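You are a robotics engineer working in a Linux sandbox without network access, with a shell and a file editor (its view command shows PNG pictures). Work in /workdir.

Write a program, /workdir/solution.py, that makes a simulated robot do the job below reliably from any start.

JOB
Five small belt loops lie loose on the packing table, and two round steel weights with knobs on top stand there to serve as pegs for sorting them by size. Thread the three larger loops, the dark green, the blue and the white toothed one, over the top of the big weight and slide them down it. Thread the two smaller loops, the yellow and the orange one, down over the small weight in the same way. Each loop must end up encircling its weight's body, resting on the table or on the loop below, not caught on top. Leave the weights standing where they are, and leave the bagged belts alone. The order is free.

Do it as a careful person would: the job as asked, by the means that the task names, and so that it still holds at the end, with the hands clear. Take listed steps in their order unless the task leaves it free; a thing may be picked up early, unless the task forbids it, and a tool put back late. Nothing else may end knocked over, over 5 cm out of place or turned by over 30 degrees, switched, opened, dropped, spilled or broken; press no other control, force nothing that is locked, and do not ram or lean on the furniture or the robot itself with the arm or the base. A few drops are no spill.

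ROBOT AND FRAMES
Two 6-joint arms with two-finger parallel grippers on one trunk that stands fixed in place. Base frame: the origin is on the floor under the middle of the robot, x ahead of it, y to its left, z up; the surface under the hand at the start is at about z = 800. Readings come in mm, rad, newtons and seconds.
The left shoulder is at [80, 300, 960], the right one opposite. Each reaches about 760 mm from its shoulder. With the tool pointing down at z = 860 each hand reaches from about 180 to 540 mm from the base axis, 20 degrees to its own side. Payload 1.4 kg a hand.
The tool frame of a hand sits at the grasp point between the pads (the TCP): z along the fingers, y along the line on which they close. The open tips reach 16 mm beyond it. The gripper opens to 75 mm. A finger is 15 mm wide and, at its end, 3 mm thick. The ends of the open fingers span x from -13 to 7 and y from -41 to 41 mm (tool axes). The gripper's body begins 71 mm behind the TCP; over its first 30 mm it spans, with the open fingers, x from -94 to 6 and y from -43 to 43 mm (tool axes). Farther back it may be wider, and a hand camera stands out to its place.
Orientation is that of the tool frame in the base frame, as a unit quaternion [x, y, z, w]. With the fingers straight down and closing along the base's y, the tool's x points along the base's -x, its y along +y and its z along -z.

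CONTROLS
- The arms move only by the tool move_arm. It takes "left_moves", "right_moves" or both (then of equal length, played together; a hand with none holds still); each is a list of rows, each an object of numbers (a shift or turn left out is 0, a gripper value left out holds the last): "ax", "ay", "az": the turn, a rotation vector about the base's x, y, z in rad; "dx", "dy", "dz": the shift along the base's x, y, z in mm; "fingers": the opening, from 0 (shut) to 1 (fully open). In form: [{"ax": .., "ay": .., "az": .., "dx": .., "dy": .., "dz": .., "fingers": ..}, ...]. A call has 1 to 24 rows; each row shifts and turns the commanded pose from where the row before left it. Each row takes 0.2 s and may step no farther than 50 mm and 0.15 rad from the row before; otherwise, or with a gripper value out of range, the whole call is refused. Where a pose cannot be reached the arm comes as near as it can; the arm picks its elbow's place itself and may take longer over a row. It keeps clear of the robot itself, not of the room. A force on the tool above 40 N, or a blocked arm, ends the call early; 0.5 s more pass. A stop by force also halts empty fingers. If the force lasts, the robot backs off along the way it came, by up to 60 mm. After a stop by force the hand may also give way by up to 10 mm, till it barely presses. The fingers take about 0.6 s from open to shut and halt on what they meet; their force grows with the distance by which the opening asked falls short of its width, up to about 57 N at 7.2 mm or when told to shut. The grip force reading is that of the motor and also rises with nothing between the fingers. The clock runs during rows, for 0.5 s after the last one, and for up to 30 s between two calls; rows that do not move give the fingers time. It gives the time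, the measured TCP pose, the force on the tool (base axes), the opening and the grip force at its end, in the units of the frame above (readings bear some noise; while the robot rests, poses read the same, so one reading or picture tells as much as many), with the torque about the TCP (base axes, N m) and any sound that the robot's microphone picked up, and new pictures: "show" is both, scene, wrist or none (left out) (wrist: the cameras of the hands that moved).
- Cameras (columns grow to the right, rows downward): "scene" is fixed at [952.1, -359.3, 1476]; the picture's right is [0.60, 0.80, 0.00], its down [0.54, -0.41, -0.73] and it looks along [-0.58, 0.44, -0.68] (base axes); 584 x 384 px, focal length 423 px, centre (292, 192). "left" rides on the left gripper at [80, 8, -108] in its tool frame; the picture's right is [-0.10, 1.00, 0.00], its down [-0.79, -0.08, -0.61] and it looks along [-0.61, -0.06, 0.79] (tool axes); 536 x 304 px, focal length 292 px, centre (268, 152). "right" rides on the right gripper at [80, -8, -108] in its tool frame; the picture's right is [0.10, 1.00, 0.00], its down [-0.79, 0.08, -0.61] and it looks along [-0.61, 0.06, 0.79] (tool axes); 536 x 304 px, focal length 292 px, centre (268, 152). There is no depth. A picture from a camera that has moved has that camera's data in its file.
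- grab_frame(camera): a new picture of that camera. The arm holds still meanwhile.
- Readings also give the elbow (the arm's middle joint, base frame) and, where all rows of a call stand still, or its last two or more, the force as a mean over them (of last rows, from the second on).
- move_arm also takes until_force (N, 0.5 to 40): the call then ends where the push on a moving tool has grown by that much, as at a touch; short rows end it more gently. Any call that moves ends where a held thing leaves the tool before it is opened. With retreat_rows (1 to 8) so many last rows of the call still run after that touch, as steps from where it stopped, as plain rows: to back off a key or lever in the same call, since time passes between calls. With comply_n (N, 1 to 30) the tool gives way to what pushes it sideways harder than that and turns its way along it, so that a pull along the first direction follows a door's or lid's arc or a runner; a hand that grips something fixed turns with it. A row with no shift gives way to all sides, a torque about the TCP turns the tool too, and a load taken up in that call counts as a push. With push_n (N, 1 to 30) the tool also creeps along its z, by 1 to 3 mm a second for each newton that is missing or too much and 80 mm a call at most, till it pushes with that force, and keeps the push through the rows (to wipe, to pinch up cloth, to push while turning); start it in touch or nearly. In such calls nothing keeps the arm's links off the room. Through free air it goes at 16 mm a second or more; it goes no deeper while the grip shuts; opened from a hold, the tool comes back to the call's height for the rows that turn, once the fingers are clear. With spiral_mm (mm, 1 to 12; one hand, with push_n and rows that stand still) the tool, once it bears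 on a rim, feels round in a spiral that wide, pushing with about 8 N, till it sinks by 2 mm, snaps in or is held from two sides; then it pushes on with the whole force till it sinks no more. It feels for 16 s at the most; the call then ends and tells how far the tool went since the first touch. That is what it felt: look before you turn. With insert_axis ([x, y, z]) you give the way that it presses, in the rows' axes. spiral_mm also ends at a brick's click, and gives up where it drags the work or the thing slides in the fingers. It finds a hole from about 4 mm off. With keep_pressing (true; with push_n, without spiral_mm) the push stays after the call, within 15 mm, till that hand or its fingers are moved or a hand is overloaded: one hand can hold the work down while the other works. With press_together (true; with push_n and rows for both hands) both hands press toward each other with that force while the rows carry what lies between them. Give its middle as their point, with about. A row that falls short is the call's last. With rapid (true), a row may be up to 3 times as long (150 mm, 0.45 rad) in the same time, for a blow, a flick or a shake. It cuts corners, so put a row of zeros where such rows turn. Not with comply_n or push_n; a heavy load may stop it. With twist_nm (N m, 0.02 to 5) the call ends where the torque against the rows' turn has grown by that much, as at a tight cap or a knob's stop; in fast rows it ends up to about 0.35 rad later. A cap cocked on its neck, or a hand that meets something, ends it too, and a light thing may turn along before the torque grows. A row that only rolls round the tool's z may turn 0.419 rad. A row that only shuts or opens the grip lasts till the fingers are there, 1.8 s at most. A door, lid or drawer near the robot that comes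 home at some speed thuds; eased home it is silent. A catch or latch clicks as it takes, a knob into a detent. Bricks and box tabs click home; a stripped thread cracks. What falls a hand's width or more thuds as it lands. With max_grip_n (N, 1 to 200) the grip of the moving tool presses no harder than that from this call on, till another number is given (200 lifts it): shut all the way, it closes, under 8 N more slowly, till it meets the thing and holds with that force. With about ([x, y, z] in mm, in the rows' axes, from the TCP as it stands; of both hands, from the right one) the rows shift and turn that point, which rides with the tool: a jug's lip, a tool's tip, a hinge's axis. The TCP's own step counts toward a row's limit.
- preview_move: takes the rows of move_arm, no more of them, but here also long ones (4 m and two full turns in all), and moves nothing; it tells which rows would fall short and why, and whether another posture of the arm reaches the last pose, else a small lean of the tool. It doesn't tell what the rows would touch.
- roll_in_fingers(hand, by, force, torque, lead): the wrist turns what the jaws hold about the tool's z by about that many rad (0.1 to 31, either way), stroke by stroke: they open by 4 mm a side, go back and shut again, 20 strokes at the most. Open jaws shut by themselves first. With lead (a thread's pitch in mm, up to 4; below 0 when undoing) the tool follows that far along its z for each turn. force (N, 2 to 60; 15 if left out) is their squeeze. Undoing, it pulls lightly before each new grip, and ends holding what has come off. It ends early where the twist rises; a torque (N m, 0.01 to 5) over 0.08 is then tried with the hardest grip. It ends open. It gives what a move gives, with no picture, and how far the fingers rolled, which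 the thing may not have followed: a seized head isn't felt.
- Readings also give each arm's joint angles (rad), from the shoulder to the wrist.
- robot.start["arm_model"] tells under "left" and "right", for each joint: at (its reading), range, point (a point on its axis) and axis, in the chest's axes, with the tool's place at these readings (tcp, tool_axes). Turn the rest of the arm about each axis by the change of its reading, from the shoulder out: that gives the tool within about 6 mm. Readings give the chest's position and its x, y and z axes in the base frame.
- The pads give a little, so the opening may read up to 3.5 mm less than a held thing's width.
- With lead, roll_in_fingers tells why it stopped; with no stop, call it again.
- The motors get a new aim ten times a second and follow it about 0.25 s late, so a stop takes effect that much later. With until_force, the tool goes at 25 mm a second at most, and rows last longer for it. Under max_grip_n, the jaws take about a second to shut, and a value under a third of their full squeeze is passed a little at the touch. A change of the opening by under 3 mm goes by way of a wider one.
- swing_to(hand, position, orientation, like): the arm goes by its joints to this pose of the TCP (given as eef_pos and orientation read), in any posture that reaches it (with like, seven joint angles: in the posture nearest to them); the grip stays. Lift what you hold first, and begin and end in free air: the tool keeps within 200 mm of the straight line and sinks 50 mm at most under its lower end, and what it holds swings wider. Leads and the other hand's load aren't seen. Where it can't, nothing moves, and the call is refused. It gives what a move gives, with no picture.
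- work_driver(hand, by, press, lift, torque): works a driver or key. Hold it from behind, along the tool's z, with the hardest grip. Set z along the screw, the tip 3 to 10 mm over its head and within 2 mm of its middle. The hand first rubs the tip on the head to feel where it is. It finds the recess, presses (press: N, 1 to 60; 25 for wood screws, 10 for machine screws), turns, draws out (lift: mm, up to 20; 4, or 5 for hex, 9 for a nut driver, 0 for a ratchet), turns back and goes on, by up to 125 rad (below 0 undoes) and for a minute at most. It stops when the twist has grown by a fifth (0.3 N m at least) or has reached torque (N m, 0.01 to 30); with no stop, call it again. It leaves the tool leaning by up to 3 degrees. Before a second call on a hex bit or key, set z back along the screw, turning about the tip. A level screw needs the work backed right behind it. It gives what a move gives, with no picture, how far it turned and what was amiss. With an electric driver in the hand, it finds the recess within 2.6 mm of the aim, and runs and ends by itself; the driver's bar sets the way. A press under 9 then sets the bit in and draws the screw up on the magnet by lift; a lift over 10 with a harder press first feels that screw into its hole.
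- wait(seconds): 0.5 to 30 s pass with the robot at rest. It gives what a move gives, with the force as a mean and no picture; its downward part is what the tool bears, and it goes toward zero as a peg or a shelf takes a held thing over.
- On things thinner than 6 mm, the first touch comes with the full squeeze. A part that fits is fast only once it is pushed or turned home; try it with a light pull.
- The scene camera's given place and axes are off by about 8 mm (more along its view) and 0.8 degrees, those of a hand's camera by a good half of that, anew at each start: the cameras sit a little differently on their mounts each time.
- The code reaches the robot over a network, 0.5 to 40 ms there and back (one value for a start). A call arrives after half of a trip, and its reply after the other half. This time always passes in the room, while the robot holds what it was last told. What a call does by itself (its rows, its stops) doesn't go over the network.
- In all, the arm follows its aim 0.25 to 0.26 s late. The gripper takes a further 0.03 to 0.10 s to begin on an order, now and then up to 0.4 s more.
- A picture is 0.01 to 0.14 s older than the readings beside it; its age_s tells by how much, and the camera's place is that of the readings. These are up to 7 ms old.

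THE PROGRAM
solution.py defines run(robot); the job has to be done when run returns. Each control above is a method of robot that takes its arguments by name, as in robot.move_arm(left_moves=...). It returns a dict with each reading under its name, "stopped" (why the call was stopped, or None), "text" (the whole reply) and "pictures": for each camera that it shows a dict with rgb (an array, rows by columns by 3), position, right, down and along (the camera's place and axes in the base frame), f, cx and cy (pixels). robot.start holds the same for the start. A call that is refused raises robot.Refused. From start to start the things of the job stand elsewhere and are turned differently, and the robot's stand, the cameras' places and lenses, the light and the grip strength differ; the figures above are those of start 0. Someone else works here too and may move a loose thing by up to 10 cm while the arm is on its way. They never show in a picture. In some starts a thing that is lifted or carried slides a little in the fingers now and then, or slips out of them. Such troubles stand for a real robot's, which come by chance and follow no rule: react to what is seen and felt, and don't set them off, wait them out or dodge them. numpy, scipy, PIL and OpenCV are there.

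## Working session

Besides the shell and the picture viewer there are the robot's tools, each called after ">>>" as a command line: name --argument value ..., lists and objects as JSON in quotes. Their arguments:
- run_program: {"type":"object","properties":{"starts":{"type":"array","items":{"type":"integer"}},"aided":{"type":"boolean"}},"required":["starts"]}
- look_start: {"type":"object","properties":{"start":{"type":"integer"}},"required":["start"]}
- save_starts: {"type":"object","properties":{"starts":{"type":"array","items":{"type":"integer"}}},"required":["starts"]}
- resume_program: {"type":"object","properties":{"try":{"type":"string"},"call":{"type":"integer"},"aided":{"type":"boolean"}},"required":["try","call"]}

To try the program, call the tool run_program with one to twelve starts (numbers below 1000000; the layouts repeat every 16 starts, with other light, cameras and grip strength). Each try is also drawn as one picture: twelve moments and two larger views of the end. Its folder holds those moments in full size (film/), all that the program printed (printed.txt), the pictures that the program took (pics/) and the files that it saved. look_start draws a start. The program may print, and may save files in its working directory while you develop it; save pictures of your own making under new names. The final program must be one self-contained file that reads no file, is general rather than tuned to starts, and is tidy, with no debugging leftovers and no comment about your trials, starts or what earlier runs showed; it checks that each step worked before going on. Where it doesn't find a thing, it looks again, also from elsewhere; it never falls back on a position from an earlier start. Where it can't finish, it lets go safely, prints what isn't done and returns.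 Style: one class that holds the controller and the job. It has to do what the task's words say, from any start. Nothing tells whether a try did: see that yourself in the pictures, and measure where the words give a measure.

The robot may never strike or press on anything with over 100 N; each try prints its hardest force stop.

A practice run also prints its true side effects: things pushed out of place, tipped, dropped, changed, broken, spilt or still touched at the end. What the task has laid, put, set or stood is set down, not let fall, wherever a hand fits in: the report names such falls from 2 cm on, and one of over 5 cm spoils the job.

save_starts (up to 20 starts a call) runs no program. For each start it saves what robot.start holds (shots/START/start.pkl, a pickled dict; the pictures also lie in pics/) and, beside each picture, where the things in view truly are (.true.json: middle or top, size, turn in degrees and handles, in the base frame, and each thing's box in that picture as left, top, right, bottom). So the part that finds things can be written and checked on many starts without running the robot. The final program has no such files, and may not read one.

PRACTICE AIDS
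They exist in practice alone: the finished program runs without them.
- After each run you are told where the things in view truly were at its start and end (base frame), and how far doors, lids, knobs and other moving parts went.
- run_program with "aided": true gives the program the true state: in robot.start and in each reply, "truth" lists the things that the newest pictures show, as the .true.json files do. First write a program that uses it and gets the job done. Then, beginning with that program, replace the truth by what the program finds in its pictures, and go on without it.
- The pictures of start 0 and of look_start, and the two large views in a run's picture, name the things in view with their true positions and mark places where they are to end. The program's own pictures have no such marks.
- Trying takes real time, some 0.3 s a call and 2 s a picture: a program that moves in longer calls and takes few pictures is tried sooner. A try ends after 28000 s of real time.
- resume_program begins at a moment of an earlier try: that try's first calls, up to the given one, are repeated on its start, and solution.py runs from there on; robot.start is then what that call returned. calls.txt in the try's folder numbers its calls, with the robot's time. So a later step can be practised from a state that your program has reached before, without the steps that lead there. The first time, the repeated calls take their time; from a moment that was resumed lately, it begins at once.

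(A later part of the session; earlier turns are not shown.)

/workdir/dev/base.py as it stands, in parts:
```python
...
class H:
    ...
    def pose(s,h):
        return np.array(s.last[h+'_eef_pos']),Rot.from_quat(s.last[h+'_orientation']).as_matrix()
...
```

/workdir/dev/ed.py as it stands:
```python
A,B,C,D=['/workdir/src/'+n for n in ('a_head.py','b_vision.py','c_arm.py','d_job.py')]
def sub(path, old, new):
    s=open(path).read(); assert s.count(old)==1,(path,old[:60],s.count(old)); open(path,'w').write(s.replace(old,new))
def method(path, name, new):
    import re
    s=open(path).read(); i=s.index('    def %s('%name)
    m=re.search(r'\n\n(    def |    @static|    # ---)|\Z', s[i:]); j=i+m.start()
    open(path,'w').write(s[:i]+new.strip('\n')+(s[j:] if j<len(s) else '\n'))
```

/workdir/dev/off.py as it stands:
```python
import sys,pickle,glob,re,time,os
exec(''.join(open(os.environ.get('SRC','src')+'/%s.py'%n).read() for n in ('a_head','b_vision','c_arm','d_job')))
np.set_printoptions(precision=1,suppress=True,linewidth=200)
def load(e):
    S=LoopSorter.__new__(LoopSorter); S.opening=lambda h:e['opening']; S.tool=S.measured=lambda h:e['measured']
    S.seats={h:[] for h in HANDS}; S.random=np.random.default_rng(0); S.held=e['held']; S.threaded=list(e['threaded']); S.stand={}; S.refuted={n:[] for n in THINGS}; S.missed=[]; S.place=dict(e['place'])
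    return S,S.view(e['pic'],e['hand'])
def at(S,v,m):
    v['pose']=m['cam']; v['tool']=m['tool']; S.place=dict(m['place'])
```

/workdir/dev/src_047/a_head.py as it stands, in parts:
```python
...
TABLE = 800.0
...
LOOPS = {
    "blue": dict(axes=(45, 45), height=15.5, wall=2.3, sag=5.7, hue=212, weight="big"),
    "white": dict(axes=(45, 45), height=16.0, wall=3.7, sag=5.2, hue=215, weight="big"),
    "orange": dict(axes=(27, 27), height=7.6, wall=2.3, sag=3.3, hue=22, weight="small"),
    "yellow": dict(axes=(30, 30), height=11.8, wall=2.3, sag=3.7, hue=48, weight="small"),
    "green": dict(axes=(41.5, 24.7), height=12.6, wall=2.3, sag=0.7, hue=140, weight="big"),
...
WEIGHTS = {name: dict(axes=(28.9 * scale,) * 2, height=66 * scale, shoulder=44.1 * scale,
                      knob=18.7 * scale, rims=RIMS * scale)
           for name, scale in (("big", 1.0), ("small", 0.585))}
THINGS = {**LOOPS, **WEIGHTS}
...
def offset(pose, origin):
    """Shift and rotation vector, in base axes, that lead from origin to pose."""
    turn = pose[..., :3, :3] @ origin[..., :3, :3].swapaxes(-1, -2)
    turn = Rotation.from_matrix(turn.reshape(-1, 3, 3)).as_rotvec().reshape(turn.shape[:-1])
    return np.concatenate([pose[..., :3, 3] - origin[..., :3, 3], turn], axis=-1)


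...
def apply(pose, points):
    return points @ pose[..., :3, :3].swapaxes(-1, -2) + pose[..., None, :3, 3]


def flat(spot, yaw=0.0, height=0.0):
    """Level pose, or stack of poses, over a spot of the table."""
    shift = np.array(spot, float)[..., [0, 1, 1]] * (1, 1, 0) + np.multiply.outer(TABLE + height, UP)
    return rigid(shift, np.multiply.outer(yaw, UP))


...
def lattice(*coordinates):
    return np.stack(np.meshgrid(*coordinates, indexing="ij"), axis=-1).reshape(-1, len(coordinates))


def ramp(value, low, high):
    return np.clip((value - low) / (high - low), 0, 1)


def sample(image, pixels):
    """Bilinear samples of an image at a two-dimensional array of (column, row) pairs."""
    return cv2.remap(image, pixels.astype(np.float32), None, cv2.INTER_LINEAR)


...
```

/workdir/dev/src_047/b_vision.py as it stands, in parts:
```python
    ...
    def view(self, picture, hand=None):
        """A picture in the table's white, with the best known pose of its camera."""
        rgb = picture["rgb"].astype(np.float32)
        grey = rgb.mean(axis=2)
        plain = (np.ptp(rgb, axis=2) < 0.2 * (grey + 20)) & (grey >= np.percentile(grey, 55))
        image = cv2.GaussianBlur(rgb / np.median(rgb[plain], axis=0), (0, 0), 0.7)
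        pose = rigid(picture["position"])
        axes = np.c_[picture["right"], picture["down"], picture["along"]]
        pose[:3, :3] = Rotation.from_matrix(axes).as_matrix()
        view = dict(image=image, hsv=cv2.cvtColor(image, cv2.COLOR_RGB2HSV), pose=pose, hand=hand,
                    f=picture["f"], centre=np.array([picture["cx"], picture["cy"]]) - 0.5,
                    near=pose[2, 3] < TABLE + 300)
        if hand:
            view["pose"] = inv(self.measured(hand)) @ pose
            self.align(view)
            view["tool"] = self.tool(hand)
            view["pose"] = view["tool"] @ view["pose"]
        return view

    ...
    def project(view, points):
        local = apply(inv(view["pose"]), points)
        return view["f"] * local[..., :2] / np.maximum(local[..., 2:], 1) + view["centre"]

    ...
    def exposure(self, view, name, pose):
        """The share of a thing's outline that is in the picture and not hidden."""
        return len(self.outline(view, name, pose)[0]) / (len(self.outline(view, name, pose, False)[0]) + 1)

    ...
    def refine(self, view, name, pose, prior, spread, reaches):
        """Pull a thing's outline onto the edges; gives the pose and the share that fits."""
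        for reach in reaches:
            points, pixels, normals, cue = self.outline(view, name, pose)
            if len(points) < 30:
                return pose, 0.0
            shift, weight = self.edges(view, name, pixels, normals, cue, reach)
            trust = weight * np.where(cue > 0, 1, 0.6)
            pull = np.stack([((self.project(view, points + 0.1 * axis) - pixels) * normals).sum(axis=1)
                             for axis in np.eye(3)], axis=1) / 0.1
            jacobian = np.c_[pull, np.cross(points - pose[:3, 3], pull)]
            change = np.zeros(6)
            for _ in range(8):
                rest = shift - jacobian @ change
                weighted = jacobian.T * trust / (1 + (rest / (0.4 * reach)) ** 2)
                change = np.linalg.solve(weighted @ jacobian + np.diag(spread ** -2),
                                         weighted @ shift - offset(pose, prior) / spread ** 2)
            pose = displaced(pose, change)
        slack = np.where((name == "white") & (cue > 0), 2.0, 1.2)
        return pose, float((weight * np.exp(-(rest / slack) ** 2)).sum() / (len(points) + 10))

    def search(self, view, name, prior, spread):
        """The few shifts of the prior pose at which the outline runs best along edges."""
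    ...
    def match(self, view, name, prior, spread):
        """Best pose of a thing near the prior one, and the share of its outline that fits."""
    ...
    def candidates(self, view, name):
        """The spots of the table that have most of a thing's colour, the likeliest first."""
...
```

View /workdir/view/s.png

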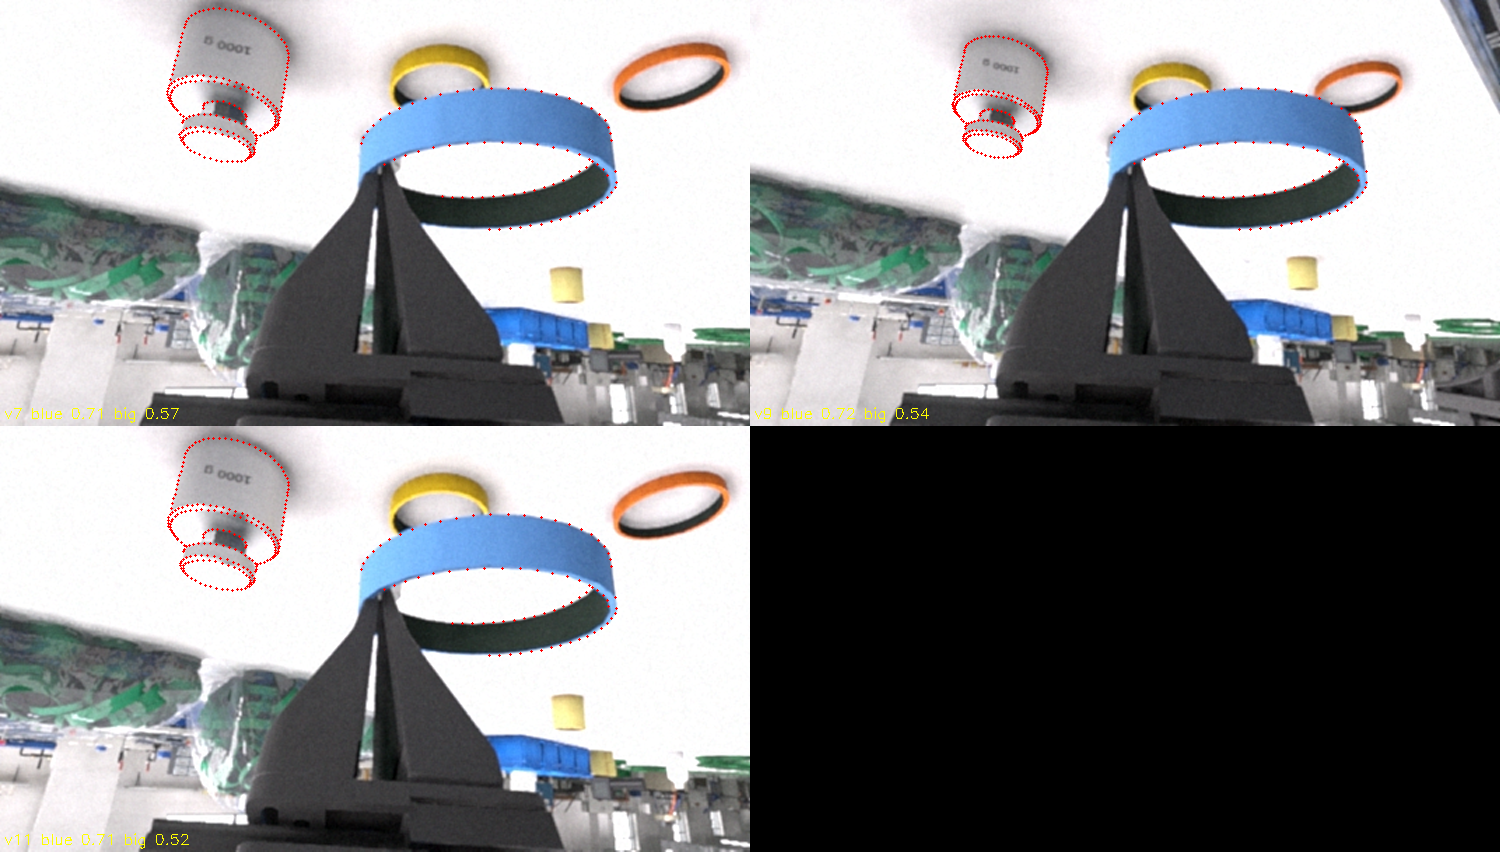

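```bash
cd /workdir && cat > dev/t_expo.py <<'EOF'
import glob,re,numpy as np,sys
from PIL import Image
R={}
for d in sorted(glob.glob('runs/*_start*'))+glob.glob('shots/*'):
    s=int(re.search(r'(\d+)$',d).group(1))
    if s in R: continue
    try: ims={c:np.asarray(Image.open(f'{d}/pics/000_{c}.png').convert('RGB')).astype(float) for c in ('left','right','scene')}
    except FileNotFoundError: continue
    R[s]={}
    for c,rgb in ims.items():
        g=rgb.mean(2); plain=(np.ptp(rgb,axis=2)<.2*(g+20))&(g>=np.percentile(g,55))
        R[s][c]=(np.median(g[plain]),(rgb[plain].min(1)>=250).mean(),np.median(rgb[plain],axis=0))
print(len(R))
for c in ('left','right','scene'):
    a=sorted((v[c][0],s,round(v[c][1],2)) for s,v in R.items())
    print(c,np.percentile([x[0] for x in a],[0,5,25,50,75,90,95,100]).round())
    print('  dark',[(s,round(g)) for g,s,_ in a[:6]]); print('  bright',[(s,round(g),float(f)) for g,s,f in a[-16:]])
print(R.get(317))
EOF
python3 dev/t_expo.py; ls runs/*/views.pkl | wc -l; du -sh runs
```

```text
186
left [nan nan nan nan nan nan nan nan]
  dark [(14, 155), (226, 175), (216, 178), (117, 184), (175, 185), (33, 188)]
159
6.5G	runs
numpy/_core/fromnumeric.py:3860: RuntimeWarning: Mean of empty slice.
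  return _methods._mean(a, axis=axis, dtype=dtype,
numpy/_core/_methods.py:144: RuntimeWarning: invalid value encountered in scalar divide
  ret = ret.dtype.type(ret / rcount)
/workdir/dev/t_expo.py:12: RuntimeWarning: Mean of empty slice.
  R[s][c]=(np.median(g[plain]),(rgb[plain].min(1)>=250).mean(),np.median(rgb[plain],axis=0))
numpy/_core/_methods.py:136: RuntimeWarning: invalid value encountered in divide
  ret = um.true_divide(
Traceback (most recent call last):
  File "/workdir/dev/t_expo.py", line 17, in <module>
    print('  dark',[(s,round(g)) for g,s,_ in a[:6]]); print('  bright',[(s,round(g),float(f)) for g,s,f in a[-16:]])
                                                                            ~~~~~^^^
ValueError: cannot convert float NaN to integer
```

```bash
cd /workdir && cat > dev/t_expo.py <<'EOF'
import glob,re,numpy as np,sys,pickle
from PIL import Image
R={}
for d in sorted(glob.glob('runs/*_start*'))+glob.glob('shots/*'):
    s=int(re.search(r'(\d+)$',d).group(1))
    if s in R: continue
    try: ims={c:np.asarray(Image.open(f'{d}/pics/000_{c}.png').convert('RGB')).astype(float) for c in ('left','right','scene')}
    except FileNotFoundError: continue
    R[s]={}
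    for c,rgb in ims.items():
        g=rgb.mean(2); plain=(np.ptp(rgb,axis=2)<.2*(g+20))&(g>=np.percentile(g,55))
        if plain.mean()<0.3: print('few',d,c,plain.mean().round(3),np.median(rgb[g>=np.percentile(g,55)],axis=0))
        top=g>=np.percentile(g,55); m=np.median(rgb[top],axis=0)
        R[s][c]=(np.median(g[top]),(rgb[top].min(1)>=250).mean(),m,np.ptp(m)/(m.mean()+20))
print(len(R))
for c in ('left','right','scene'):
    a=sorted((v[c][0],s,round(v[c][1],2)) for s,v in R.items())
    print(c,np.percentile([x[0] for x in a],[0,5,25,50,75,90,95,100]).round())
    print('  dark',[(s,round(g)) for g,s,_ in a[:6]]); print('  bright',[(s,round(g),float(f)) for g,s,f in a[-16:]])
    a=sorted((v[c][3],s) for s,v in R.items()); print('  cast',[(s,round(float(g),2)) for g,s in a[-10:]])
print(R.get(317))
EOF
python3 dev/t_expo.py
```

```text
few runs/024_start19 left 0.007 [175. 207. 225.]
few shots/211 left 0.0 [169. 206. 235.]
few shots/208 left 0.292 [249. 216. 201.]
186
left [155. 192. 204. 216. 226. 234. 239. 255.]
  dark [(14, 155), (226, 175), (216, 178), (117, 184), (175, 185), (33, 188)]
  bright [(192, 236, 0.05), (47, 237, 0.13), (100, 237, 0.04), (42, 238, 0.03), (135, 238, 0.11), (171, 238, 0.04), (2, 239, 0.07), (321, 239, 0.04), (106, 242, 0.03), (121, 243, 0.22), (5, 250, 0.18), (317, 251, 0.41), (26, 253, 0.57), (28, 255, 1.0), (145, 255, 1.0), (316, 255, 1.0)]
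  cast [(179, 0.08), (112, 0.09), (301, 0.1), (116, 0.12), (113, 0.12), (193, 0.15), (29, 0.19), (208, 0.2), (19, 0.22), (211, 0.3)]
right [168. 183. 200. 210. 221. 235. 239. 255.]
  dark [(51, 168), (213, 173), (142, 175), (16, 178), (202, 178), (207, 178)]
  bright [(178, 236, 0.15), (169, 238, 0.02), (212, 238, 0.02), (192, 238, 0.01), (218, 238, 0.0), (137, 239, 0.24), (205, 239, 0.08), (26, 240, 0.01), (13, 241, 0.17), (322, 241, 0.04), (166, 244, 0.35), (120, 249, 0.39), (194, 250, 0.45), (310, 253, 0.6), (224, 254, 0.92), (317, 255, 1.0)]
  cast [(218, 0.07), (202, 0.08), (1, 0.08), (212, 0.1), (100, 0.1), (314, 0.1), (14, 0.12), (30, 0.12), (204, 0.12), (206, 0.12)]
scene [135. 197. 209. 217. 227. 236. 241. 255.]
  dark [(146, 135), (150, 185), (320, 188), (47, 190), (42, 191), (179, 192)]
  bright [(149, 238, 0.1), (184, 238, 0.11), (215, 239, 0.13), (306, 240, 0.22), (194, 240, 0.22), (2, 241, 0.12), (31, 241, 0.13), (309, 244, 0.27), (181, 244, 0.17), (55, 245, 0.18), (8, 249, 0.32), (210, 252, 0.53), (191, 252, 0.55), (60, 253, 0.65), (316, 254, 0.69), (50, 255, 0.71)]
  cast [(312, 0.08), (120, 0.09), (15, 0.09), (226, 0.1), (322, 0.1), (59, 0.1), (29, 0.1), (173, 0.1), (138, 0.12), (20, 0.13)]
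{'left': (np.float64(251.0), np.float64(0.4092929020058081), array([254., 251., 248.]), np.float64(0.02214022140221402)), 'right': (np.float64(255.0), np.float64(1.0), array([255., 255., 255.]), np.float64(0.0)), 'scene': (np.float64(206.66666666666666), np.float64(0.00038635282929148836), array([212., 205., 203.]), np.float64(0.03970588235294118))}
```

>>> save_starts --starts '[400,401,402,403,404,405,406,407,408,409,410,411,412,413,414,415,416,417,418,419]'

```text
shots/400: start.pkl, pics/000_scene.true.json, pics/000_right.true.json, pics/000_left.true.json
shots/401: start.pkl, pics/000_scene.true.json, pics/000_right.true.json, pics/000_left.true.json
shots/402: start.pkl, pics/000_scene.true.json, pics/000_right.true.json, pics/000_left.true.json
shots/403: start.pkl, pics/000_scene.true.json, pics/000_right.true.json, pics/000_left.true.json
shots/404: start.pkl, pics/000_scene.true.json, pics/000_right.true.json, pics/000_left.true.json
shots/405: start.pkl, pics/000_scene.true.json, pics/000_right.true.json, pics/000_left.true.json
shots/406: start.pkl, pics/000_scene.true.json, pics/000_right.true.json, pics/000_left.true.json
shots/407: start.pkl, pics/000_scene.true.json, pics/000_right.true.json, pics/000_left.true.json
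shots/408: start.pkl, pics/000_scene.true.json, pics/000_right.true.json, pics/000_left.true.json
shots/409: start.pkl, pics/000_scene.true.json, pics/000_right.true.json, pics/000_left.true.json
shots/410: start.pkl, pics/000_scene.true.json, pics/000_right.true.json, pics/000_left.true.json
shots/411: start.pkl, pics/000_scene.true.json, pics/000_right.true.json, pics/000_left.true.json
shots/412: start.pkl, pics/000_scene.true.json, pics/000_right.true.json, pics/000_left.true.json
shots/413: start.pkl, pics/000_scene.true.json, pics/000_right.true.json, pics/000_left.true.json
shots/414: start.pkl, pics/000_scene.true.json, pics/000_right.true.json, pics/000_left.true.json
shots/415: start.pkl, pics/000_scene.true.json, pics/000_right.true.json, pics/000_left.true.json
shots/416: start.pkl, pics/000_scene.true.json, pics/000_right.true.json, pics/000_left.true.json
shots/417: start.pkl, pics/000_scene.true.json, pics/000_right.true.json, pics/000_left.true.json
shots/418: start.pkl, pics/000_scene.true.json, pics/000_right.true.json, pics/000_left.true.json
shots/419: start.pkl, pics/000_scene.true.json, pics/000_right.true.json, pics/000_left.true.json
```

```bash
cd /workdir; cp dev/solution_047.py solution.py; ls shots | wc -l
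```

```text
56
```

```bash
cd /workdir; cmp solution.py dev/solution_047.py && echo same; ls shots | wc -l; stat -c '%y %n' shots/400 shots/419 runs/048_start317 runs/047_start312 runs/047_start323
```

```text
same
56
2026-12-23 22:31:57.638447604 +0000 shots/400
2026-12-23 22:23:10.186471291 +0000 shots/419
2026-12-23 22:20:05.378479591 +0000 runs/048_start317
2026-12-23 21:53:10.134552130 +0000 runs/047_start312
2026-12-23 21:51:03.910557798 +0000 runs/047_start323
```

```bash
cd /workdir && cat > dev/t_expo2.py <<'EOF'
import glob,re,numpy as np,sys,pickle,cv2
from PIL import Image
R={}
for d in sorted(glob.glob('shots/*'))+sorted(glob.glob('runs/*_start*')):
    s=int(re.search(r'(\d+)$',d).group(1))
    if s in R: continue
    try: ims={c:np.asarray(Image.open(f'{d}/pics/000_{c}.png').convert('RGB')).astype(np.float32) for c in ('left','right','scene')}
    except FileNotFoundError: continue
    R[s]={}
    for c,rgb in ims.items():
        g=rgb.mean(2); top=g>=np.percentile(g,55); m=np.median(rgb[top],axis=0)
        lap=g-cv2.GaussianBlur(g,(0,0),1.5)
        noise=1.48*np.median(np.abs(lap[top]))
        gr=np.hypot(cv2.Sobel(g,-1,1,0),cv2.Sobel(g,-1,0,1))/8
        sharp=np.percentile(gr,99.7)/m.mean()
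        dark=np.median(g[200:230,170:200]) if c!='scene' else np.median(g[100:130,200:260])
        R[s][c]=dict(d=d,level=m.mean(),burnt=(rgb[top].min(1)>=250).mean(),cast=np.ptp(m)/(m.mean()+20),noise=noise,sharp=sharp,dark=dark)
pickle.dump(R,open('/tmp/expo.pkl','wb'))
print(len(R))
for k in ('level','burnt','cast','noise','sharp','dark'):
    for grp in (('left','right'),('scene',)):
        a=sorted((float(v[c][k]),s,c[0]) for s,v in R.items() for c in grp)
        print(k,grp[0],np.percentile([x[0] for x in a],[0,5,50,95,100]).round(2),'lo',[f'{s}{c}:{g:.2f}' for g,s,c in a[:5]],'hi',[f'{s}{c}:{g:.2f}' for g,s,c in a[-7:]])
EOF
time python3 dev/t_expo2.py | tr -d "'"
```

```text
206
level left [155.67 185.73 212.67 239.   255.  ] lo [14l:155.67, 51r:168.00, 213r:173.00, 400l:173.00, 142r:174.67] hi [310r:252.67, 26l:253.33, 224r:254.67, 28l:255.00, 145l:255.00, 316l:255.00, 317r:255.00]
level scene [135.   195.08 216.83 241.17 254.67] lo [146s:135.00, 414s:168.33, 150s:184.67, 403s:187.00, 320s:187.67] hi [55s:245.00, 8s:249.00, 210s:251.67, 191s:252.00, 60s:253.33, 316s:254.00, 50s:254.67]
burnt left [0.  0.  0.  0.1 1. ] lo [0r:0.00, 1r:0.00, 3l:0.00, 3r:0.00, 4l:0.00] hi [26l:0.57, 310r:0.60, 224r:0.92, 28l:1.00, 145l:1.00, 316l:1.00, 317r:1.00]
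burnt scene [0.   0.   0.02 0.16 0.71] lo [15s:0.00, 20s:0.00, 42s:0.00, 51s:0.00, 109s:0.00] hi [309s:0.27, 8s:0.32, 210s:0.53, 191s:0.55, 60s:0.65, 316s:0.69, 50s:0.71]
cast left [0.   0.   0.02 0.09 0.3 ] lo [28l:0.00, 145l:0.00, 187r:0.00, 309r:0.00, 316l:0.00] hi [409l:0.14, 193l:0.15, 412r:0.16, 29l:0.19, 208l:0.20, 19l:0.22, 211l:0.30]
cast scene [0.   0.   0.03 0.08 0.13] lo [104s:0.00, 313s:0.00, 316s:0.00, 50s:0.00, 60s:0.00] hi [322s:0.10, 416s:0.10, 59s:0.10, 29s:0.10, 173s:0.10, 138s:0.12, 20s:0.13]
noise left [0.31 0.57 1.07 1.97 2.17] lo [28l:0.31, 120r:0.49, 317l:0.49, 116r:0.52, 217r:0.53] hi [187l:2.08, 311l:2.10, 403r:2.11, 402l:2.11, 214l:2.13, 103l:2.14, 149l:2.17]
noise scene [0.43 0.69 1.22 2.19 2.81] lo [50s:0.43, 316s:0.44, 405s:0.63, 53s:0.64, 229s:0.65] hi [23s:2.31, 120s:2.31, 101s:2.36, 401s:2.36, 11s:2.48, 204s:2.58, 200s:2.81]
sharp left [0.23 0.26 0.35 0.44 0.5 ] lo [193r:0.23, 188r:0.23, 316r:0.24, 312r:0.24, 109r:0.24] hi [120l:0.46, 103l:0.47, 216l:0.47, 162l:0.47, 202l:0.48, 11l:0.49, 193l:0.50]
sharp scene [0.33 0.34 0.4  0.47 0.51] lo [209s:0.33, 121s:0.33, 145s:0.34, 149s:0.34, 185s:0.34] hi [36s:0.48, 151s:0.49, 12s:0.49, 100s:0.49, 11s:0.51, 152s:0.51, 34s:0.51]
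dark left [ 38.33  49.85  64.67 213.82 251.33] lo [14l:38.33, 400l:43.00, 407l:43.83, 216l:45.33, 226l:45.67] hi [322r:231.00, 137r:231.67, 317r:236.00, 194r:236.33, 409r:242.17, 166r:248.00, 310r:251.33]
dark scene [ 22.67  42.75  54.17 149.75 231.33] lo [146s:22.67, 414s:36.33, 150s:37.00, 30s:39.67, 400s:40.33] hi [133s:202.67, 313s:211.33, 110s:219.83, 137s:222.33, 149s:224.00, 229s:225.67, 182s:231.33]
real	0m22.158s
user	0m18.658s
sys	0m0.662s
```

```bash
cd /workdir && python3 - <<'EOF'
import pickle,cv2,numpy as np
R=pickle.load(open('/tmp/expo.pkl','rb'))
L=[(211,'left'),(19,'left'),(208,'left'),(28,'left'),(145,'left'),(316,'left'),(317,'right'),(14,'left'),(193,'right'),(146,'scene'),(50,'scene'),(316,'scene')]
ims=[]
for s,c in L:
    a=cv2.imread(f"{R[s][c]['d']}/pics/000_{c}.png"); a=cv2.resize(a,(480,280),interpolation=cv2.INTER_AREA); cv2.putText(a,f'{s} {c}',(4,270),0,.6,(0,0,255),2); ims.append(a)
cv2.imwrite('view/a.png',np.vstack([np.hstack(ims[i:i+3]) for i in range(0,12,3)]))
EOF
ls -d runs/*_start{19,28,145,224,14,146,50,193,26,310,316,60,191,210,208,211} 2>/dev/null | tr '\n' ' '
```

```text
runs/024_start19 runs/024_start26 runs/024_start28 runs/025_start26 runs/026_start50 runs/026_start60 runs/027_start50 runs/027_start60 runs/036_start145 runs/036_start146 runs/043_start191 runs/043_start193 runs/044_start310 runs/045_start224 runs/047_start316 
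```

View /workdir/view/a.png

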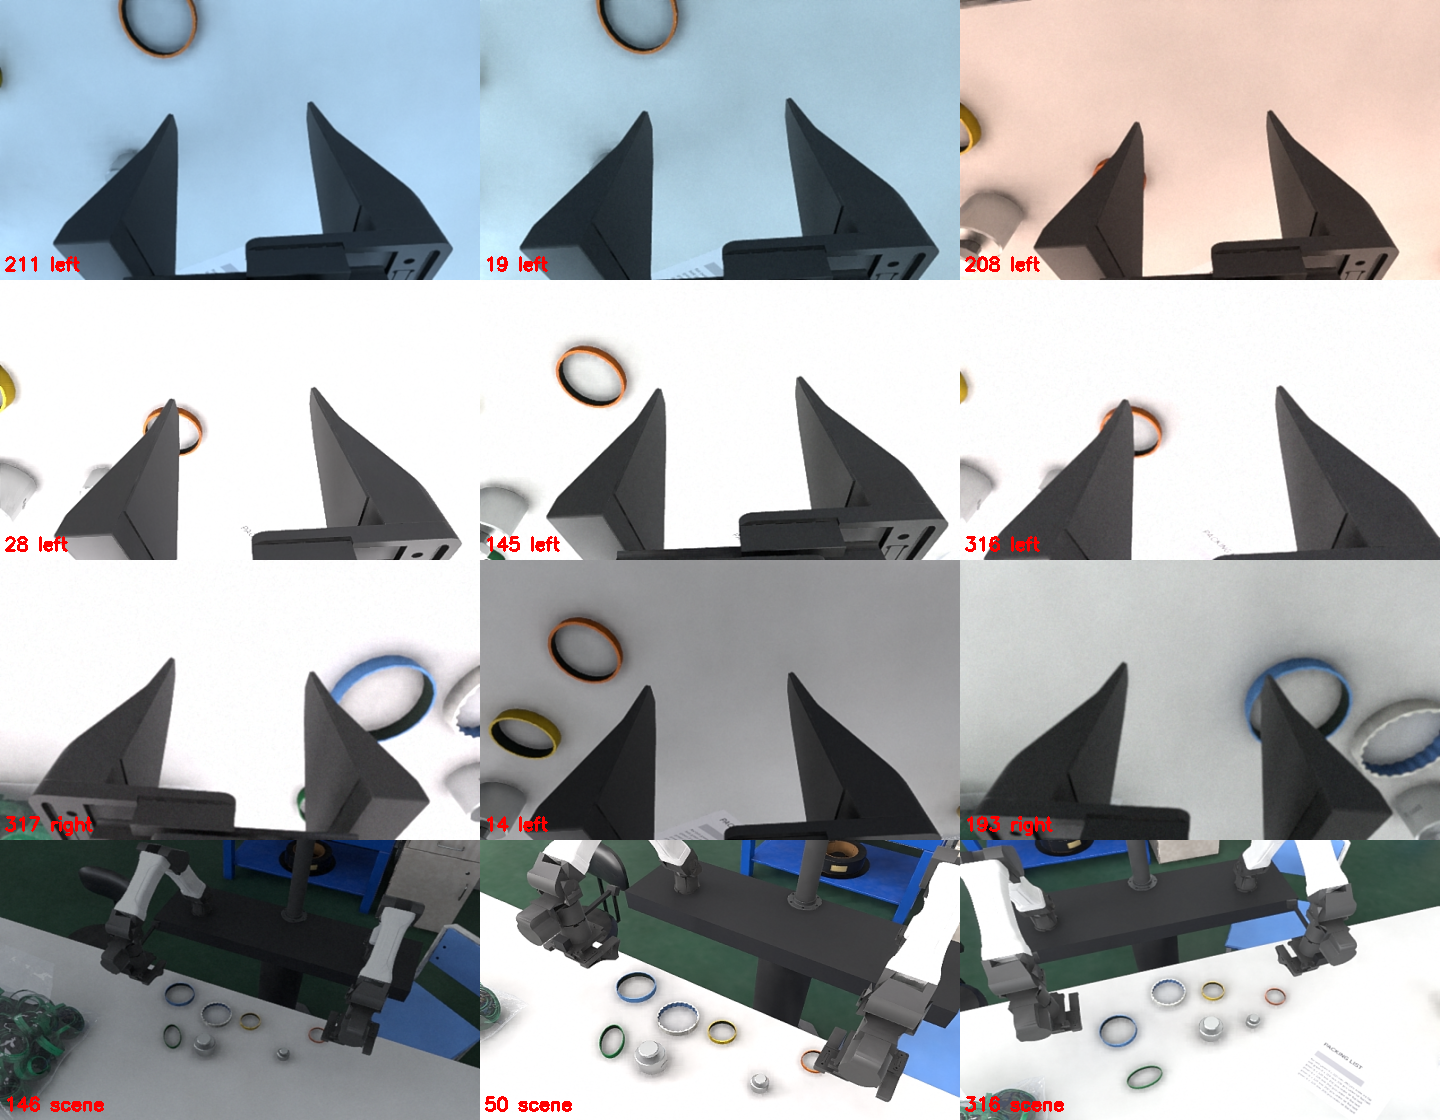

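```bash
cd /workdir && cat > dev/t_wb.py <<'EOF'
import pickle,glob,numpy as np
D=[]
for f in sorted(sum((glob.glob('runs/%s_*/views.pkl'%r) for r in ('042','043','045')),[])):
    for e in pickle.load(open(f,'rb'))[::3]:
        rgb=e['pic']['rgb'][::2,::2].astype(np.float32); g=rgb.mean(2); top=g>=np.percentile(g,55)
        plain=(np.ptp(rgb,axis=2)<.2*(g+20))&top
        a=np.median(rgb[plain],axis=0); b=np.median(rgb[top],axis=0)
        D.append((np.abs(b/a-1).max(),np.ptp(b/a),f,e['n']))
print(len(D),np.percentile([d[0] for d in D],[50,90,99,100]),np.percentile([d[1] for d in D],[50,90,99,100])); print(sorted(D)[-4:])
EOF
time python3 dev/t_wb.py
```

```text
485 [0.         0.         0.00538088 0.00985223] [0.         0.         0.00525353 0.00581396]
[(np.float32(0.00555557), np.float32(0.00555557), 'runs/042_start176/views.pkl', 7), (np.float32(0.0056497455), np.float32(0.0056497455), 'runs/042_start179/views.pkl', 43), (np.float32(0.0058139563), np.float32(0.0058139563), 'runs/042_start154/views.pkl', 19), (np.float32(0.009852231), np.float32(0.0004182458), 'runs/042_start174/views.pkl', 10)]
real	0m5.678s
user	0m4.240s
sys	0m0.564s
```

```bash
cd /workdir && python3 - <<'EOF'
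exec(open('dev/ed.py').read())
sub(B,'''        plain = (np.ptp(rgb, axis=2) < 0.2 * (grey + 20)) & (grey >= np.percentile(grey, 55))
        image = cv2.GaussianBlur(rgb / np.median(rgb[plain], axis=0), (0, 0), 0.7)
''','''        image = cv2.GaussianBlur(rgb / np.median(rgb[grey >= np.percentile(grey, 55)], axis=0), (0, 0), 0.7)
        burnt = ramp(cv2.blur(rgb.min(axis=2), (5, 5)), 243, 250)
''')
sub(B,'''                    near=pose[2, 3] < TABLE + 300)''','''                    near=pose[2, 3] < TABLE + 300, burnt=burnt)''')
sub(B,'''        return pose, float((weight * np.exp(-(rest / slack) ** 2)).sum() / (len(points) + 10))
''','''        unlit = min(0.3, (sample(view["burnt"], pixels[None])[0] * (1 - weight)).mean())
        return pose, float((weight * np.exp(-(rest / slack) ** 2)).sum() / ((1 - unlit) * len(points) + 10))
''')
EOF
cat > dev/t_aug.py <<'EOF'
exec(open('dev/off.py').read())
from multiprocessing import Pool
cv2.setNumThreads(1)
def aug(e,level,cast=(1,1,1)):
    rgb=e['pic']['rgb'].astype(np.float32); g=rgb.mean(2); w=np.median(rgb[g>=np.percentile(g,55)],axis=0)
    if level: rgb=np.clip(rgb/w*level*np.array(cast),0,255)
    return dict(e,pic=dict(e['pic'],rgb=rgb.round().astype(np.uint8)))
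LEV=[0,270,300,330]
def job(f):
    R=[]; rng=np.random.default_rng(1)
    for e in pickle.load(open(f,'rb')):
        if not e['hand'] or len(e['matches'])>6 or rng.random()>float(sys.argv[1]): continue
        ms=[m for m in e['matches'] if m['share']>0.45]
        if not ms: continue
        for lev in LEV:
            S,v=load(aug(e,lev)); b=v['burnt']
            for m in ms:
                at(S,v,m); v['burnt']=b; S.random=np.random.default_rng(0); p,s=S.match(v,m['name'],m['prior'],m['spread'])
                v['burnt']=0*b; s0=S.refine(v,m['name'],p,m['prior'],m['spread'],(1.5,))[1]
                R.append(dict(f=f[5:-10],n=e['n'],name=m['name'],held=e['held']==m['name'],lev=lev,s=s,s0=s0,d=offset(p,m['pose']),ref=m['share'],thr=len(e['threaded'])))
    return R
if __name__=='__main__':
    fs=sorted(sum((glob.glob('runs/%s_*/views.pkl'%r) for r in sys.argv[2:]),[]))
    R=sum(Pool(2).map(job,fs),[]); pickle.dump(R,open('/tmp/aug.pkl','wb'))
    for name in THINGS:
        for held in (False,True):
            for lev in LEV:
                r=[x for x in R if x['name']==name and x['held']==held and x['lev']==lev]
                if r: print(name.ljust(6),'held' if held else '    ',str(lev).rjust(3),len(r),'old',np.percentile([100*x['s0'] for x in r],[0,5,50]).round(),'new',np.percentile([100*x['s'] for x in r],[0,5,50]).round(),'dxy',np.percentile([norm(x['d'][:2]) for x in r],[50,90,100]),'dz',np.percentile([abs(x['d'][2]) for x in r],[50,90,100]))
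EOF
time timeout 560 python3 dev/t_aug.py 0.3 042
```

```text
blue          0 15 old [52. 56. 68.] new [53. 59. 69.] dxy [0.  0.1 0.1] dz [0.  0.1 0.1]
blue        270 15 old [51. 57. 70.] new [52. 60. 71.] dxy [0.  0.1 0.3] dz [0.  0.1 0.4]
blue        300 15 old [51. 57. 71.] new [53. 59. 71.] dxy [0.  0.2 0.2] dz [0.1 0.2 0.2]
blue        330 15 old [51. 57. 70.] new [57. 60. 71.] dxy [0.1 0.2 0.7] dz [0.2 0.4 1. ]
blue   held   0 7 old [53. 55. 63.] new [54. 55. 64.] dxy [0. 0. 0.] dz [0.  0.1 0.1]
blue   held 270 7 old [51. 53. 66.] new [53. 54. 65.] dxy [0.1 0.1 0.2] dz [0.1 0.2 0.2]
blue   held 300 7 old [54. 56. 68.] new [54. 56. 68.] dxy [0.1 0.3 0.3] dz [0.1 0.4 0.5]
blue   held 330 7 old [56. 56. 63.] new [57. 57. 64.] dxy [0.1 0.4 0.5] dz [0.3 0.6 0.8]
white         0 21 old [44. 55. 62.] new [47. 56. 62.] dxy [0.  0.2 0.4] dz [0.  0.1 0.5]
white       270 21 old [27. 41. 61.] new [37. 53. 64.] dxy [0.1 0.3 0.4] dz [ 0.   0.4 16.2]
white       300 21 old [39. 44. 57.] new [49. 53. 63.] dxy [0.2 0.5 0.7] dz [0.1 0.5 1.5]
white       330 21 old [38. 42. 53.] new [48. 53. 64.] dxy [0.3 0.6 0.8] dz [0.2 0.6 1.6]
white  held   0 21 old [55. 56. 63.] new [57. 57. 63.] dxy [0.  0.1 0.2] dz [0.  0.  0.2]
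white  held 270 21 old [46. 47. 55.] new [58. 59. 65.] dxy [0.2 1.  1.8] dz [0.2 0.5 0.8]
white  held 300 21 old [46. 46. 50.] new [57. 60. 64.] dxy [0.4 1.4 2.6] dz [0.4 0.7 1.7]
white  held 330 21 old [43. 44. 48.] new [58. 59. 63.] dxy [0.5 1.2 6.4] dz [0.3 0.8 4.2]
orange        0 16 old [46. 55. 75.] new [57. 62. 75.] dxy [0.  0.  0.6] dz [0.  0.1 0.8]
orange      270 16 old [48. 56. 77.] new [59. 63. 76.] dxy [0.  0.  0.8] dz [0.  0.1 1. ]
orange      300 16 old [51. 57. 76.] new [63. 65. 77.] dxy [0.  0.3 1.9] dz [0.1 0.3 2.7]
orange      330 16 old [58. 61. 76.] new [61. 65. 76.] dxy [0.1 0.6 2.2] dz [0.2 0.8 3.1]
orange held   0 16 old [71. 74. 79.] new [71. 74. 80.] dxy [0. 0. 0.] dz [0.  0.1 0.1]
orange held 270 16 old [71. 74. 79.] new [71. 74. 80.] dxy [0.  0.1 0.2] dz [0.  0.1 0.1]
orange held 300 16 old [70. 73. 78.] new [70. 73. 78.] dxy [0.1 0.4 0.5] dz [0.1 0.2 0.4]
orange held 330 16 old [69. 72. 76.] new [69. 72. 76.] dxy [0.2 0.6 0.8] dz [0.1 0.4 0.5]
yellow        0 18 old [51. 57. 71.] new [54. 58. 72.] dxy [0.  0.  0.4] dz [0.  0.  0.3]
yellow      270 18 old [52. 56. 72.] new [55. 58. 73.] dxy [0.  0.1 0.3] dz [0.  0.1 0.2]
yellow      300 18 old [50. 54. 75.] new [54. 56. 76.] dxy [0.1 0.2 0.6] dz [0.1 0.4 0.6]
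yellow      330 18 old [49. 51. 74.] new [52. 52. 74.] dxy [0.1 0.3 0.6] dz [0.1 0.4 0.7]
yellow held   0 13 old [65. 68. 76.] new [65. 68. 77.] dxy [0. 0. 0.] dz [0. 0. 0.]
yellow held 270 13 old [66. 69. 76.] new [66. 69. 77.] dxy [0.  0.1 0.3] dz [0.  0.1 0.3]
yellow held 300 13 old [67. 69. 75.] new [68. 70. 76.] dxy [0.2 0.3 0.8] dz [0.1 0.3 1.1]
yellow held 330 13 old [68. 69. 74.] new [69. 70. 74.] dxy [0.4 0.6 1.1] dz [0.3 0.6 1.9]
green         0 20 old [65. 66. 77.] new [66. 66. 77.] dxy [0.  0.1 0.2] dz [0.  0.1 0.1]
green       270 20 old [64. 65. 76.] new [65. 65. 77.] dxy [0.1 0.2 0.3] dz [0.1 0.1 0.2]
green       300 20 old [64. 64. 76.] new [64. 64. 76.] dxy [0.2 0.4 1.1] dz [0.2 0.5 0.9]
green       330 20 old [61. 64. 76.] new [62. 64. 76.] dxy [0.3 0.8 1.7] dz [0.4 0.8 1.3]
green  held   0 21 old [63. 63. 81.] new [63. 63. 81.] dxy [0.  0.  0.1] dz [0. 0. 0.]
green  held 270 21 old [63. 63. 79.] new [64. 64. 80.] dxy [0.2 0.5 1. ] dz [0.1 0.2 0.5]
green  held 300 21 old [63. 64. 78.] new [64. 64. 78.] dxy [0.6 1.  2.2] dz [0.3 0.4 1. ]
green  held 330 21 old [61. 65. 76.] new [62. 65. 77.] dxy [0.8 1.5 3.1] dz [0.5 0.8 1.5]
big           0 59 old [62. 64. 75.] new [62. 67. 76.] dxy [0.  0.1 1.8] dz [0.  0.  0.5]
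big         270 59 old [52. 55. 72.] new [60. 64. 76.] dxy [0.1 0.3 3.3] dz [0.  0.2 2.2]
big         300 59 old [48. 51. 70.] new [60. 63. 75.] dxy [0.1 0.7 3.3] dz [0.1 0.5 2. ]
big         330 59 old [40. 46. 66.] new [47. 62. 74.] dxy [ 0.2  0.8 14. ] dz [0.1 0.6 4.6]
small         0 37 old [46. 53. 66.] new [46. 53. 66.] dxy [0.  0.5 2.5] dz [0.  0.3 1.5]
small       270 37 old [43. 50. 65.] new [45. 52. 66.] dxy [0.1 0.6 2.5] dz [0.1 0.4 1.4]
small       300 37 old [38. 46. 61.] new [50. 52. 64.] dxy [ 0.2  1.7 22.3] dz [0.2 1.2 2.3]
small       330 37 old [35. 41. 58.] new [48. 51. 63.] dxy [0.3 1.8 3.9] dz [0.2 1.2 6.7]
real	3m37.015s
user	6m28.426s
sys	0m14.263s
```

```bash
cd /workdir && cat > dev/t_false.py <<'EOF'
exec(open('dev/t_aug.py').read().split("LEV=")[0])
def job(f):
    R=[]; rng=np.random.default_rng(2)
    for e in pickle.load(open(f,'rb')):
        if not e['matches'] or (e['hand'] and rng.random()>float(sys.argv[1])): continue
        m=e['matches'][0]
        for lev in (0,300):
            S,v=load(aug(e,lev)); at(S,v,m); P=dict(e['place']) if e['hand'] else {k:flat(t['centre']) for k,t in e['truth'].items()}
            if not set(WEIGHTS)<=set(P): continue
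            rng=np.random.default_rng(e['n'])
            for name in WEIGHTS:
                spots=[(k,p[:3,3]) for k,p in P.items() if k!=name and k!=e['held'] and k not in e['threaded']]
                S.place={}; S.stand={}
                spots+=[('cand',c) for c in S.candidates(v,name)]
                spots+=[('bare',P[name][:3,3]+90*np.array([np.cos(a),np.sin(a),0])) for a in rng.uniform(0,7,1)]
                for k,c in spots:
                    if norm((c-P[name][:3,3])[:2])<70: continue
                    S.place={o:p for o,p in P.items() if o==e['held']}
                    if S.exposure(v,name,flat(c))<0.3 or (e['hand'] and norm(c-v['pose'][:3,3])>430): continue
                    p,s=S.match(v,name,flat(c),(14,14,8 if e['hand'] else 4,.04 if e['hand'] else .01,.04 if e['hand'] else .01,1e-3))
                    dist={o:norm((p-q)[:2,3]) for o,q in P.items() if o!=e['held']}; o=min(dist,key=dist.get)
                    on=o if dist[o]<THINGS[o]['axes'][0]+10 else 'junk'
                    if on!=name: R.append(dict(f=f[5:-10],n=e['n'],name=name,on=on,lev=lev,s=s,hand=bool(e['hand']),at=p[:2,3]))
    return R
if __name__=='__main__':
    fs=sorted(sum((glob.glob('runs/%s_*/views.pkl'%r) for r in sys.argv[2:]),[]))
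    R=sum(Pool(2).map(job,fs),[]); pickle.dump(R,open('/tmp/false.pkl','wb'))
    for hand in (True,False):
      for name in WEIGHTS:
        for lev in (0,300):
            print('hand' if hand else 'scene',name,lev,end=': ')
            for on in list(THINGS)+['junk']:
                r=[x['s'] for x in R if x['name']==name and x['on']==on and x['lev']==lev and x['hand']==hand]
                if r: print(on,len(r),'%.0f/%.0f'%tuple(100*np.percentile(r,[50,100])),end=' | ')
            print()
EOF
time timeout 570 python3 dev/t_false.py 0.1 042
```

```text
real	9m30.013s
user	0m0.515s
sys	0m0.069s
```

```bash
cd /workdir && pkill -f t_false.py; export OMP_NUM_THREADS=1 OPENBLAS_NUM_THREADS=1; sed -i "s/if not e\['matches'\] or (e\['hand'\] and rng.random()>float(sys.argv\[1\])): continue/if not e['matches'] or (e['hand'] and rng.random()>float(sys.argv[1])) or (not e['hand'] and e['n']>3): continue/" dev/t_false.py && time timeout 1500 python3 dev/t_false.py 0.07 042
```

```text
hand big 0: blue 5 34/56 | white 6 34/37 | orange 33 31/58 | yellow 47 27/54 | green 31 28/46 | small 48 27/56 | junk 288 27/62 | 
hand big 300: blue 5 45/56 | white 2 40/45 | orange 29 38/53 | yellow 43 36/50 | green 26 39/57 | small 51 35/59 | junk 248 34/60 | 
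hand small 0: blue 38 39/54 | white 32 34/54 | orange 15 43/47 | yellow 47 33/50 | green 45 32/43 | big 38 38/53 | junk 236 35/74 | 
hand small 300: blue 43 42/54 | white 29 39/50 | orange 13 43/60 | yellow 31 37/51 | green 34 37/54 | big 45 40/53 | junk 164 40/72 | 
scene big 0: blue 50 43/52 | white 59 45/56 | orange 14 42/51 | yellow 22 47/53 | green 38 46/56 | small 16 43/53 | junk 52 42/55 | 
scene big 300: blue 32 50/60 | white 30 53/62 | orange 11 50/60 | yellow 18 51/62 | green 28 51/58 | small 15 43/56 | junk 52 47/59 | 
scene small 0: blue 66 45/54 | white 75 50/62 | orange 25 51/56 | yellow 29 51/60 | green 52 48/57 | big 77 50/65 | junk 48 45/68 | 
scene small 300: blue 40 48/57 | white 38 53/65 | orange 18 57/64 | yellow 24 54/62 | green 39 50/60 | big 62 51/68 | junk 29 47/64 | 
real	8m32.161s
user	14m50.168s
sys	1m16.791s
```

```bash
cd /workdir && python3 - <<'EOF'
import glob,re,numpy as np,pickle
S={'big':[],'small':[]}
for f in sorted(glob.glob('runs/0[234]*_start*/trace.txt')):
    if int(f[5:8])<35: continue
    seen=set(); L=open(f).read().split('\n')
    for i,l in enumerate(L):
        m=re.search(r'match v(\d+) (big|small) ([\d.]+) .* n (\d+) sp ([\d.]+)',l)
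        if m and m[2] not in seen and float(m[5])>9.5 and float(m[5])!=15.0:
            seen.add(m[2]); S[m[2]].append((float(m[3]),f[5:-10],int(m[1]),int(m[4])))
for k,v in S.items():
    print(k,len(v),np.percentile([x[0] for x in v],[0,5,25,50])); print(sorted(v)[:12])
R=pickle.load(open('/tmp/false.pkl','rb'))
for x in sorted([x for x in R if x['hand']],key=lambda x:-x['s'])[:16]: print(x['f'],x['n'],x['name'],x['on'],x['lev'],round(x['s'],2),x['at'].round())
EOF
```

```text
big 74 [0.17   0.6715 0.75   0.77  ]
[(0.17, '037_start154', 6, 220), (0.27, '035_start119', 4, 204), (0.56, '048_start317', 7, 229), (0.6, '035_start132', 4, 108), (0.71, '043_start193', 20, 228), (0.72, '035_start48', 4, 233), (0.73, '035_start130', 4, 233), (0.73, '037_start151', 6, 229), (0.73, '043_start185', 21, 227), (0.73, '043_start191', 7, 230), (0.74, '035_start131', 4, 232), (0.74, '035_start136', 4, 231)]
small 89 [0.03 0.6  0.66 0.7 ]
[(0.03, '035_start137', 21, 229), (0.45, '035_start130', 22, 244), (0.58, '036_start145', 23, 249), (0.59, '039_start166', 9, 250), (0.6, '035_start48', 23, 248), (0.6, '042_start175', 27, 242), (0.61, '035_start135', 21, 241), (0.61, '038_start154', 30, 249), (0.62, '035_start132', 23, 244), (0.62, '035_start134', 26, 249), (0.62, '036_start140', 24, 246), (0.62, '039_start161', 10, 246)]
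042_start180 33 small junk 0 0.74 [664.  55.]
042_start180 33 small junk 300 0.72 [666.  54.]
042_start173 44 small junk 300 0.69 [ 746. -243.]
042_start175 43 small junk 300 0.68 [ 774. -259.]
042_start182 44 small junk 0 0.66 [737.  79.]
042_start175 43 small junk 300 0.65 [ 815. -242.]
042_start173 44 small junk 300 0.64 [ 785. -262.]
042_start173 44 small junk 0 0.64 [ 720. -229.]
042_start182 44 small junk 0 0.64 [741.  83.]
042_start182 44 small junk 0 0.63 [747.  82.]
042_start180 44 big junk 0 0.62 [602. 250.]
042_start182 44 small junk 300 0.62 [687.  18.]
042_start175 43 small junk 0 0.61 [ 817. -241.]
042_start182 22 small junk 0 0.61 [621.  72.]
042_start173 44 big junk 300 0.6 [ 688. -223.]
042_start180 44 small orange 300 0.6 [622. 203.]
```

```bash
cd /workdir && export OMP_NUM_THREADS=1 OPENBLAS_NUM_THREADS=1; cat > dev/t_steel.py <<'EOF'
exec(open('dev/t_aug.py').read().split("LEV=")[0])
F=[x for x in pickle.load(open('/tmp/false.pkl','rb')) if x['s']>0.49]
def feats(S,v,name,p):
    eye=apply(inv(p),v['pose'][None,:3,3])[0]; r=WEIGHTS[name]['axes'][0]
    a,z=lattice(np.arctan2(eye[1],eye[0])+np.linspace(-.8,.8,9),np.linspace(.2,.8,5)*WEIGHTS[name]['shoulder']).T
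    return sample(v['hsv'],S.project(v,apply(p,np.c_[r*np.cos(a),r*np.sin(a),z]))[None])[0]
def job(f):
    R=[]; V=pickle.load(open(f,'rb')); rng=np.random.default_rng(0)
    for x in F:
        if x['f']!=f[5:-10]: continue
        e=V[x['n']-1]; S,v=load(aug(e,x['lev'])); at(S,v,e['matches'][0]); S.place={o:p for o,p in e['place'].items() if o==e['held']}
        p,s=S.match(v,x['name'],flat(np.r_[x['at'],0]),(4,4,8 if e['hand'] else 4,.04 if e['hand'] else .01,.04 if e['hand'] else .01,1e-3))
        R.append(dict(x,s=s,true=False,hsv=feats(S,v,x['name'],p)))
    for e in V:
        for name in WEIGHTS:
            ms=[m for m in e['matches'] if m['name']==name and m['share']>.5]
            if not ms or any(LOOPS[k]['weight']==name for k in e['threaded']) or name not in e['truth']: continue
            m=max(ms,key=lambda m:m['share'])
            if norm(m['pose'][:2,3]-e['truth'][name]['centre'][:2])>25 or (e['hand'] and m['spread'][0]<9): continue
            for lev in (0,300):
                S,v=load(aug(e,lev)); at(S,v,m); s=S.refine(v,name,m['pose'],m['prior'],m['spread'],(2,1.5))[1]
                R.append(dict(f=f[5:-10],n=e['n'],name=name,lev=lev,hand=bool(e['hand']),s=s,true=True,hsv=feats(S,v,name,m['pose']),expo=S.exposure(v,name,m['pose']),sp=m['spread'][0]))
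    return R
if __name__=='__main__':
    print(len(F))
    fs=sorted(sum((glob.glob('runs/%s_*/views.pkl'%r) for r in sys.argv[1:]),[]))
    R=sum(Pool(2).map(job,fs,1),[]); pickle.dump(R,open('/tmp/steel.pkl','wb'))
EOF
time timeout 570 python3 dev/t_steel.py 042 043 036 048; cat > /tmp/a.py <<'EOF'
import pickle,numpy as np
np.set_printoptions(precision=2,suppress=True,linewidth=200)
R=pickle.load(open('/tmp/steel.pkl','rb'))
for hand in (True,False):
  for true in (True,False):
    for lev in (0,300):
        r=[x for x in R if x['hand']==hand and x['true']==true and x['lev']==lev and (not true or x['expo']>.8)]
        P=[0,5,50,95,100]
        print('hand' if hand else 'scene',true,lev,len(r),'val',np.percentile([np.median(x['hsv'][:,2]) for x in r],P),'sat',np.percentile([np.percentile(x['hsv'][:,1],80) for x in r],P),'spread',np.percentile([np.ptp(np.percentile(x['hsv'][:,2],[15,85])) for x in r],P))
EOF
python3 /tmp/a.py
```

```text
615
hand True 0 170 val [0.   0.46 0.62 0.67 0.9 ] sat [0.01 0.01 0.02 0.05 0.52] spread [0.02 0.03 0.08 0.18 0.59]
hand True 300 170 val [0.   0.54 0.73 0.79 1.  ] sat [0.   0.01 0.02 0.05 0.48] spread [0.02 0.04 0.09 0.22 0.7 ]
hand False 0 49 val [0.37 0.4  0.72 1.29 1.4 ] sat [0.01 0.01 0.05 0.44 0.81] spread [0.   0.08 0.18 0.76 0.92]
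hand False 300 70 val [0.38 0.44 0.75 1.   1.  ] sat [0.   0.   0.04 0.43 0.81] spread [0.   0.   0.24 0.72 0.89]
scene True 0 76 val [0.52 0.57 0.63 0.66 0.67] sat [0.01 0.01 0.01 0.02 0.03] spread [0.03 0.04 0.08 0.1  0.16]
scene True 300 76 val [0.61 0.67 0.74 0.78 0.79] sat [0.01 0.01 0.01 0.02 0.03] spread [0.04 0.05 0.09 0.12 0.19]
scene False 0 224 val [0.44 0.49 0.76 0.93 1.02] sat [0.   0.01 0.03 0.59 0.62] spread [0.01 0.03 0.14 0.34 0.48]
scene False 300 272 val [0.   0.55 0.89 1.   1.  ] sat [0.   0.   0.02 0.57 0.7 ] spread [0.   0.   0.11 0.46 0.74]
real	2m19.719s
user	4m11.787s
sys	0m17.247s
```

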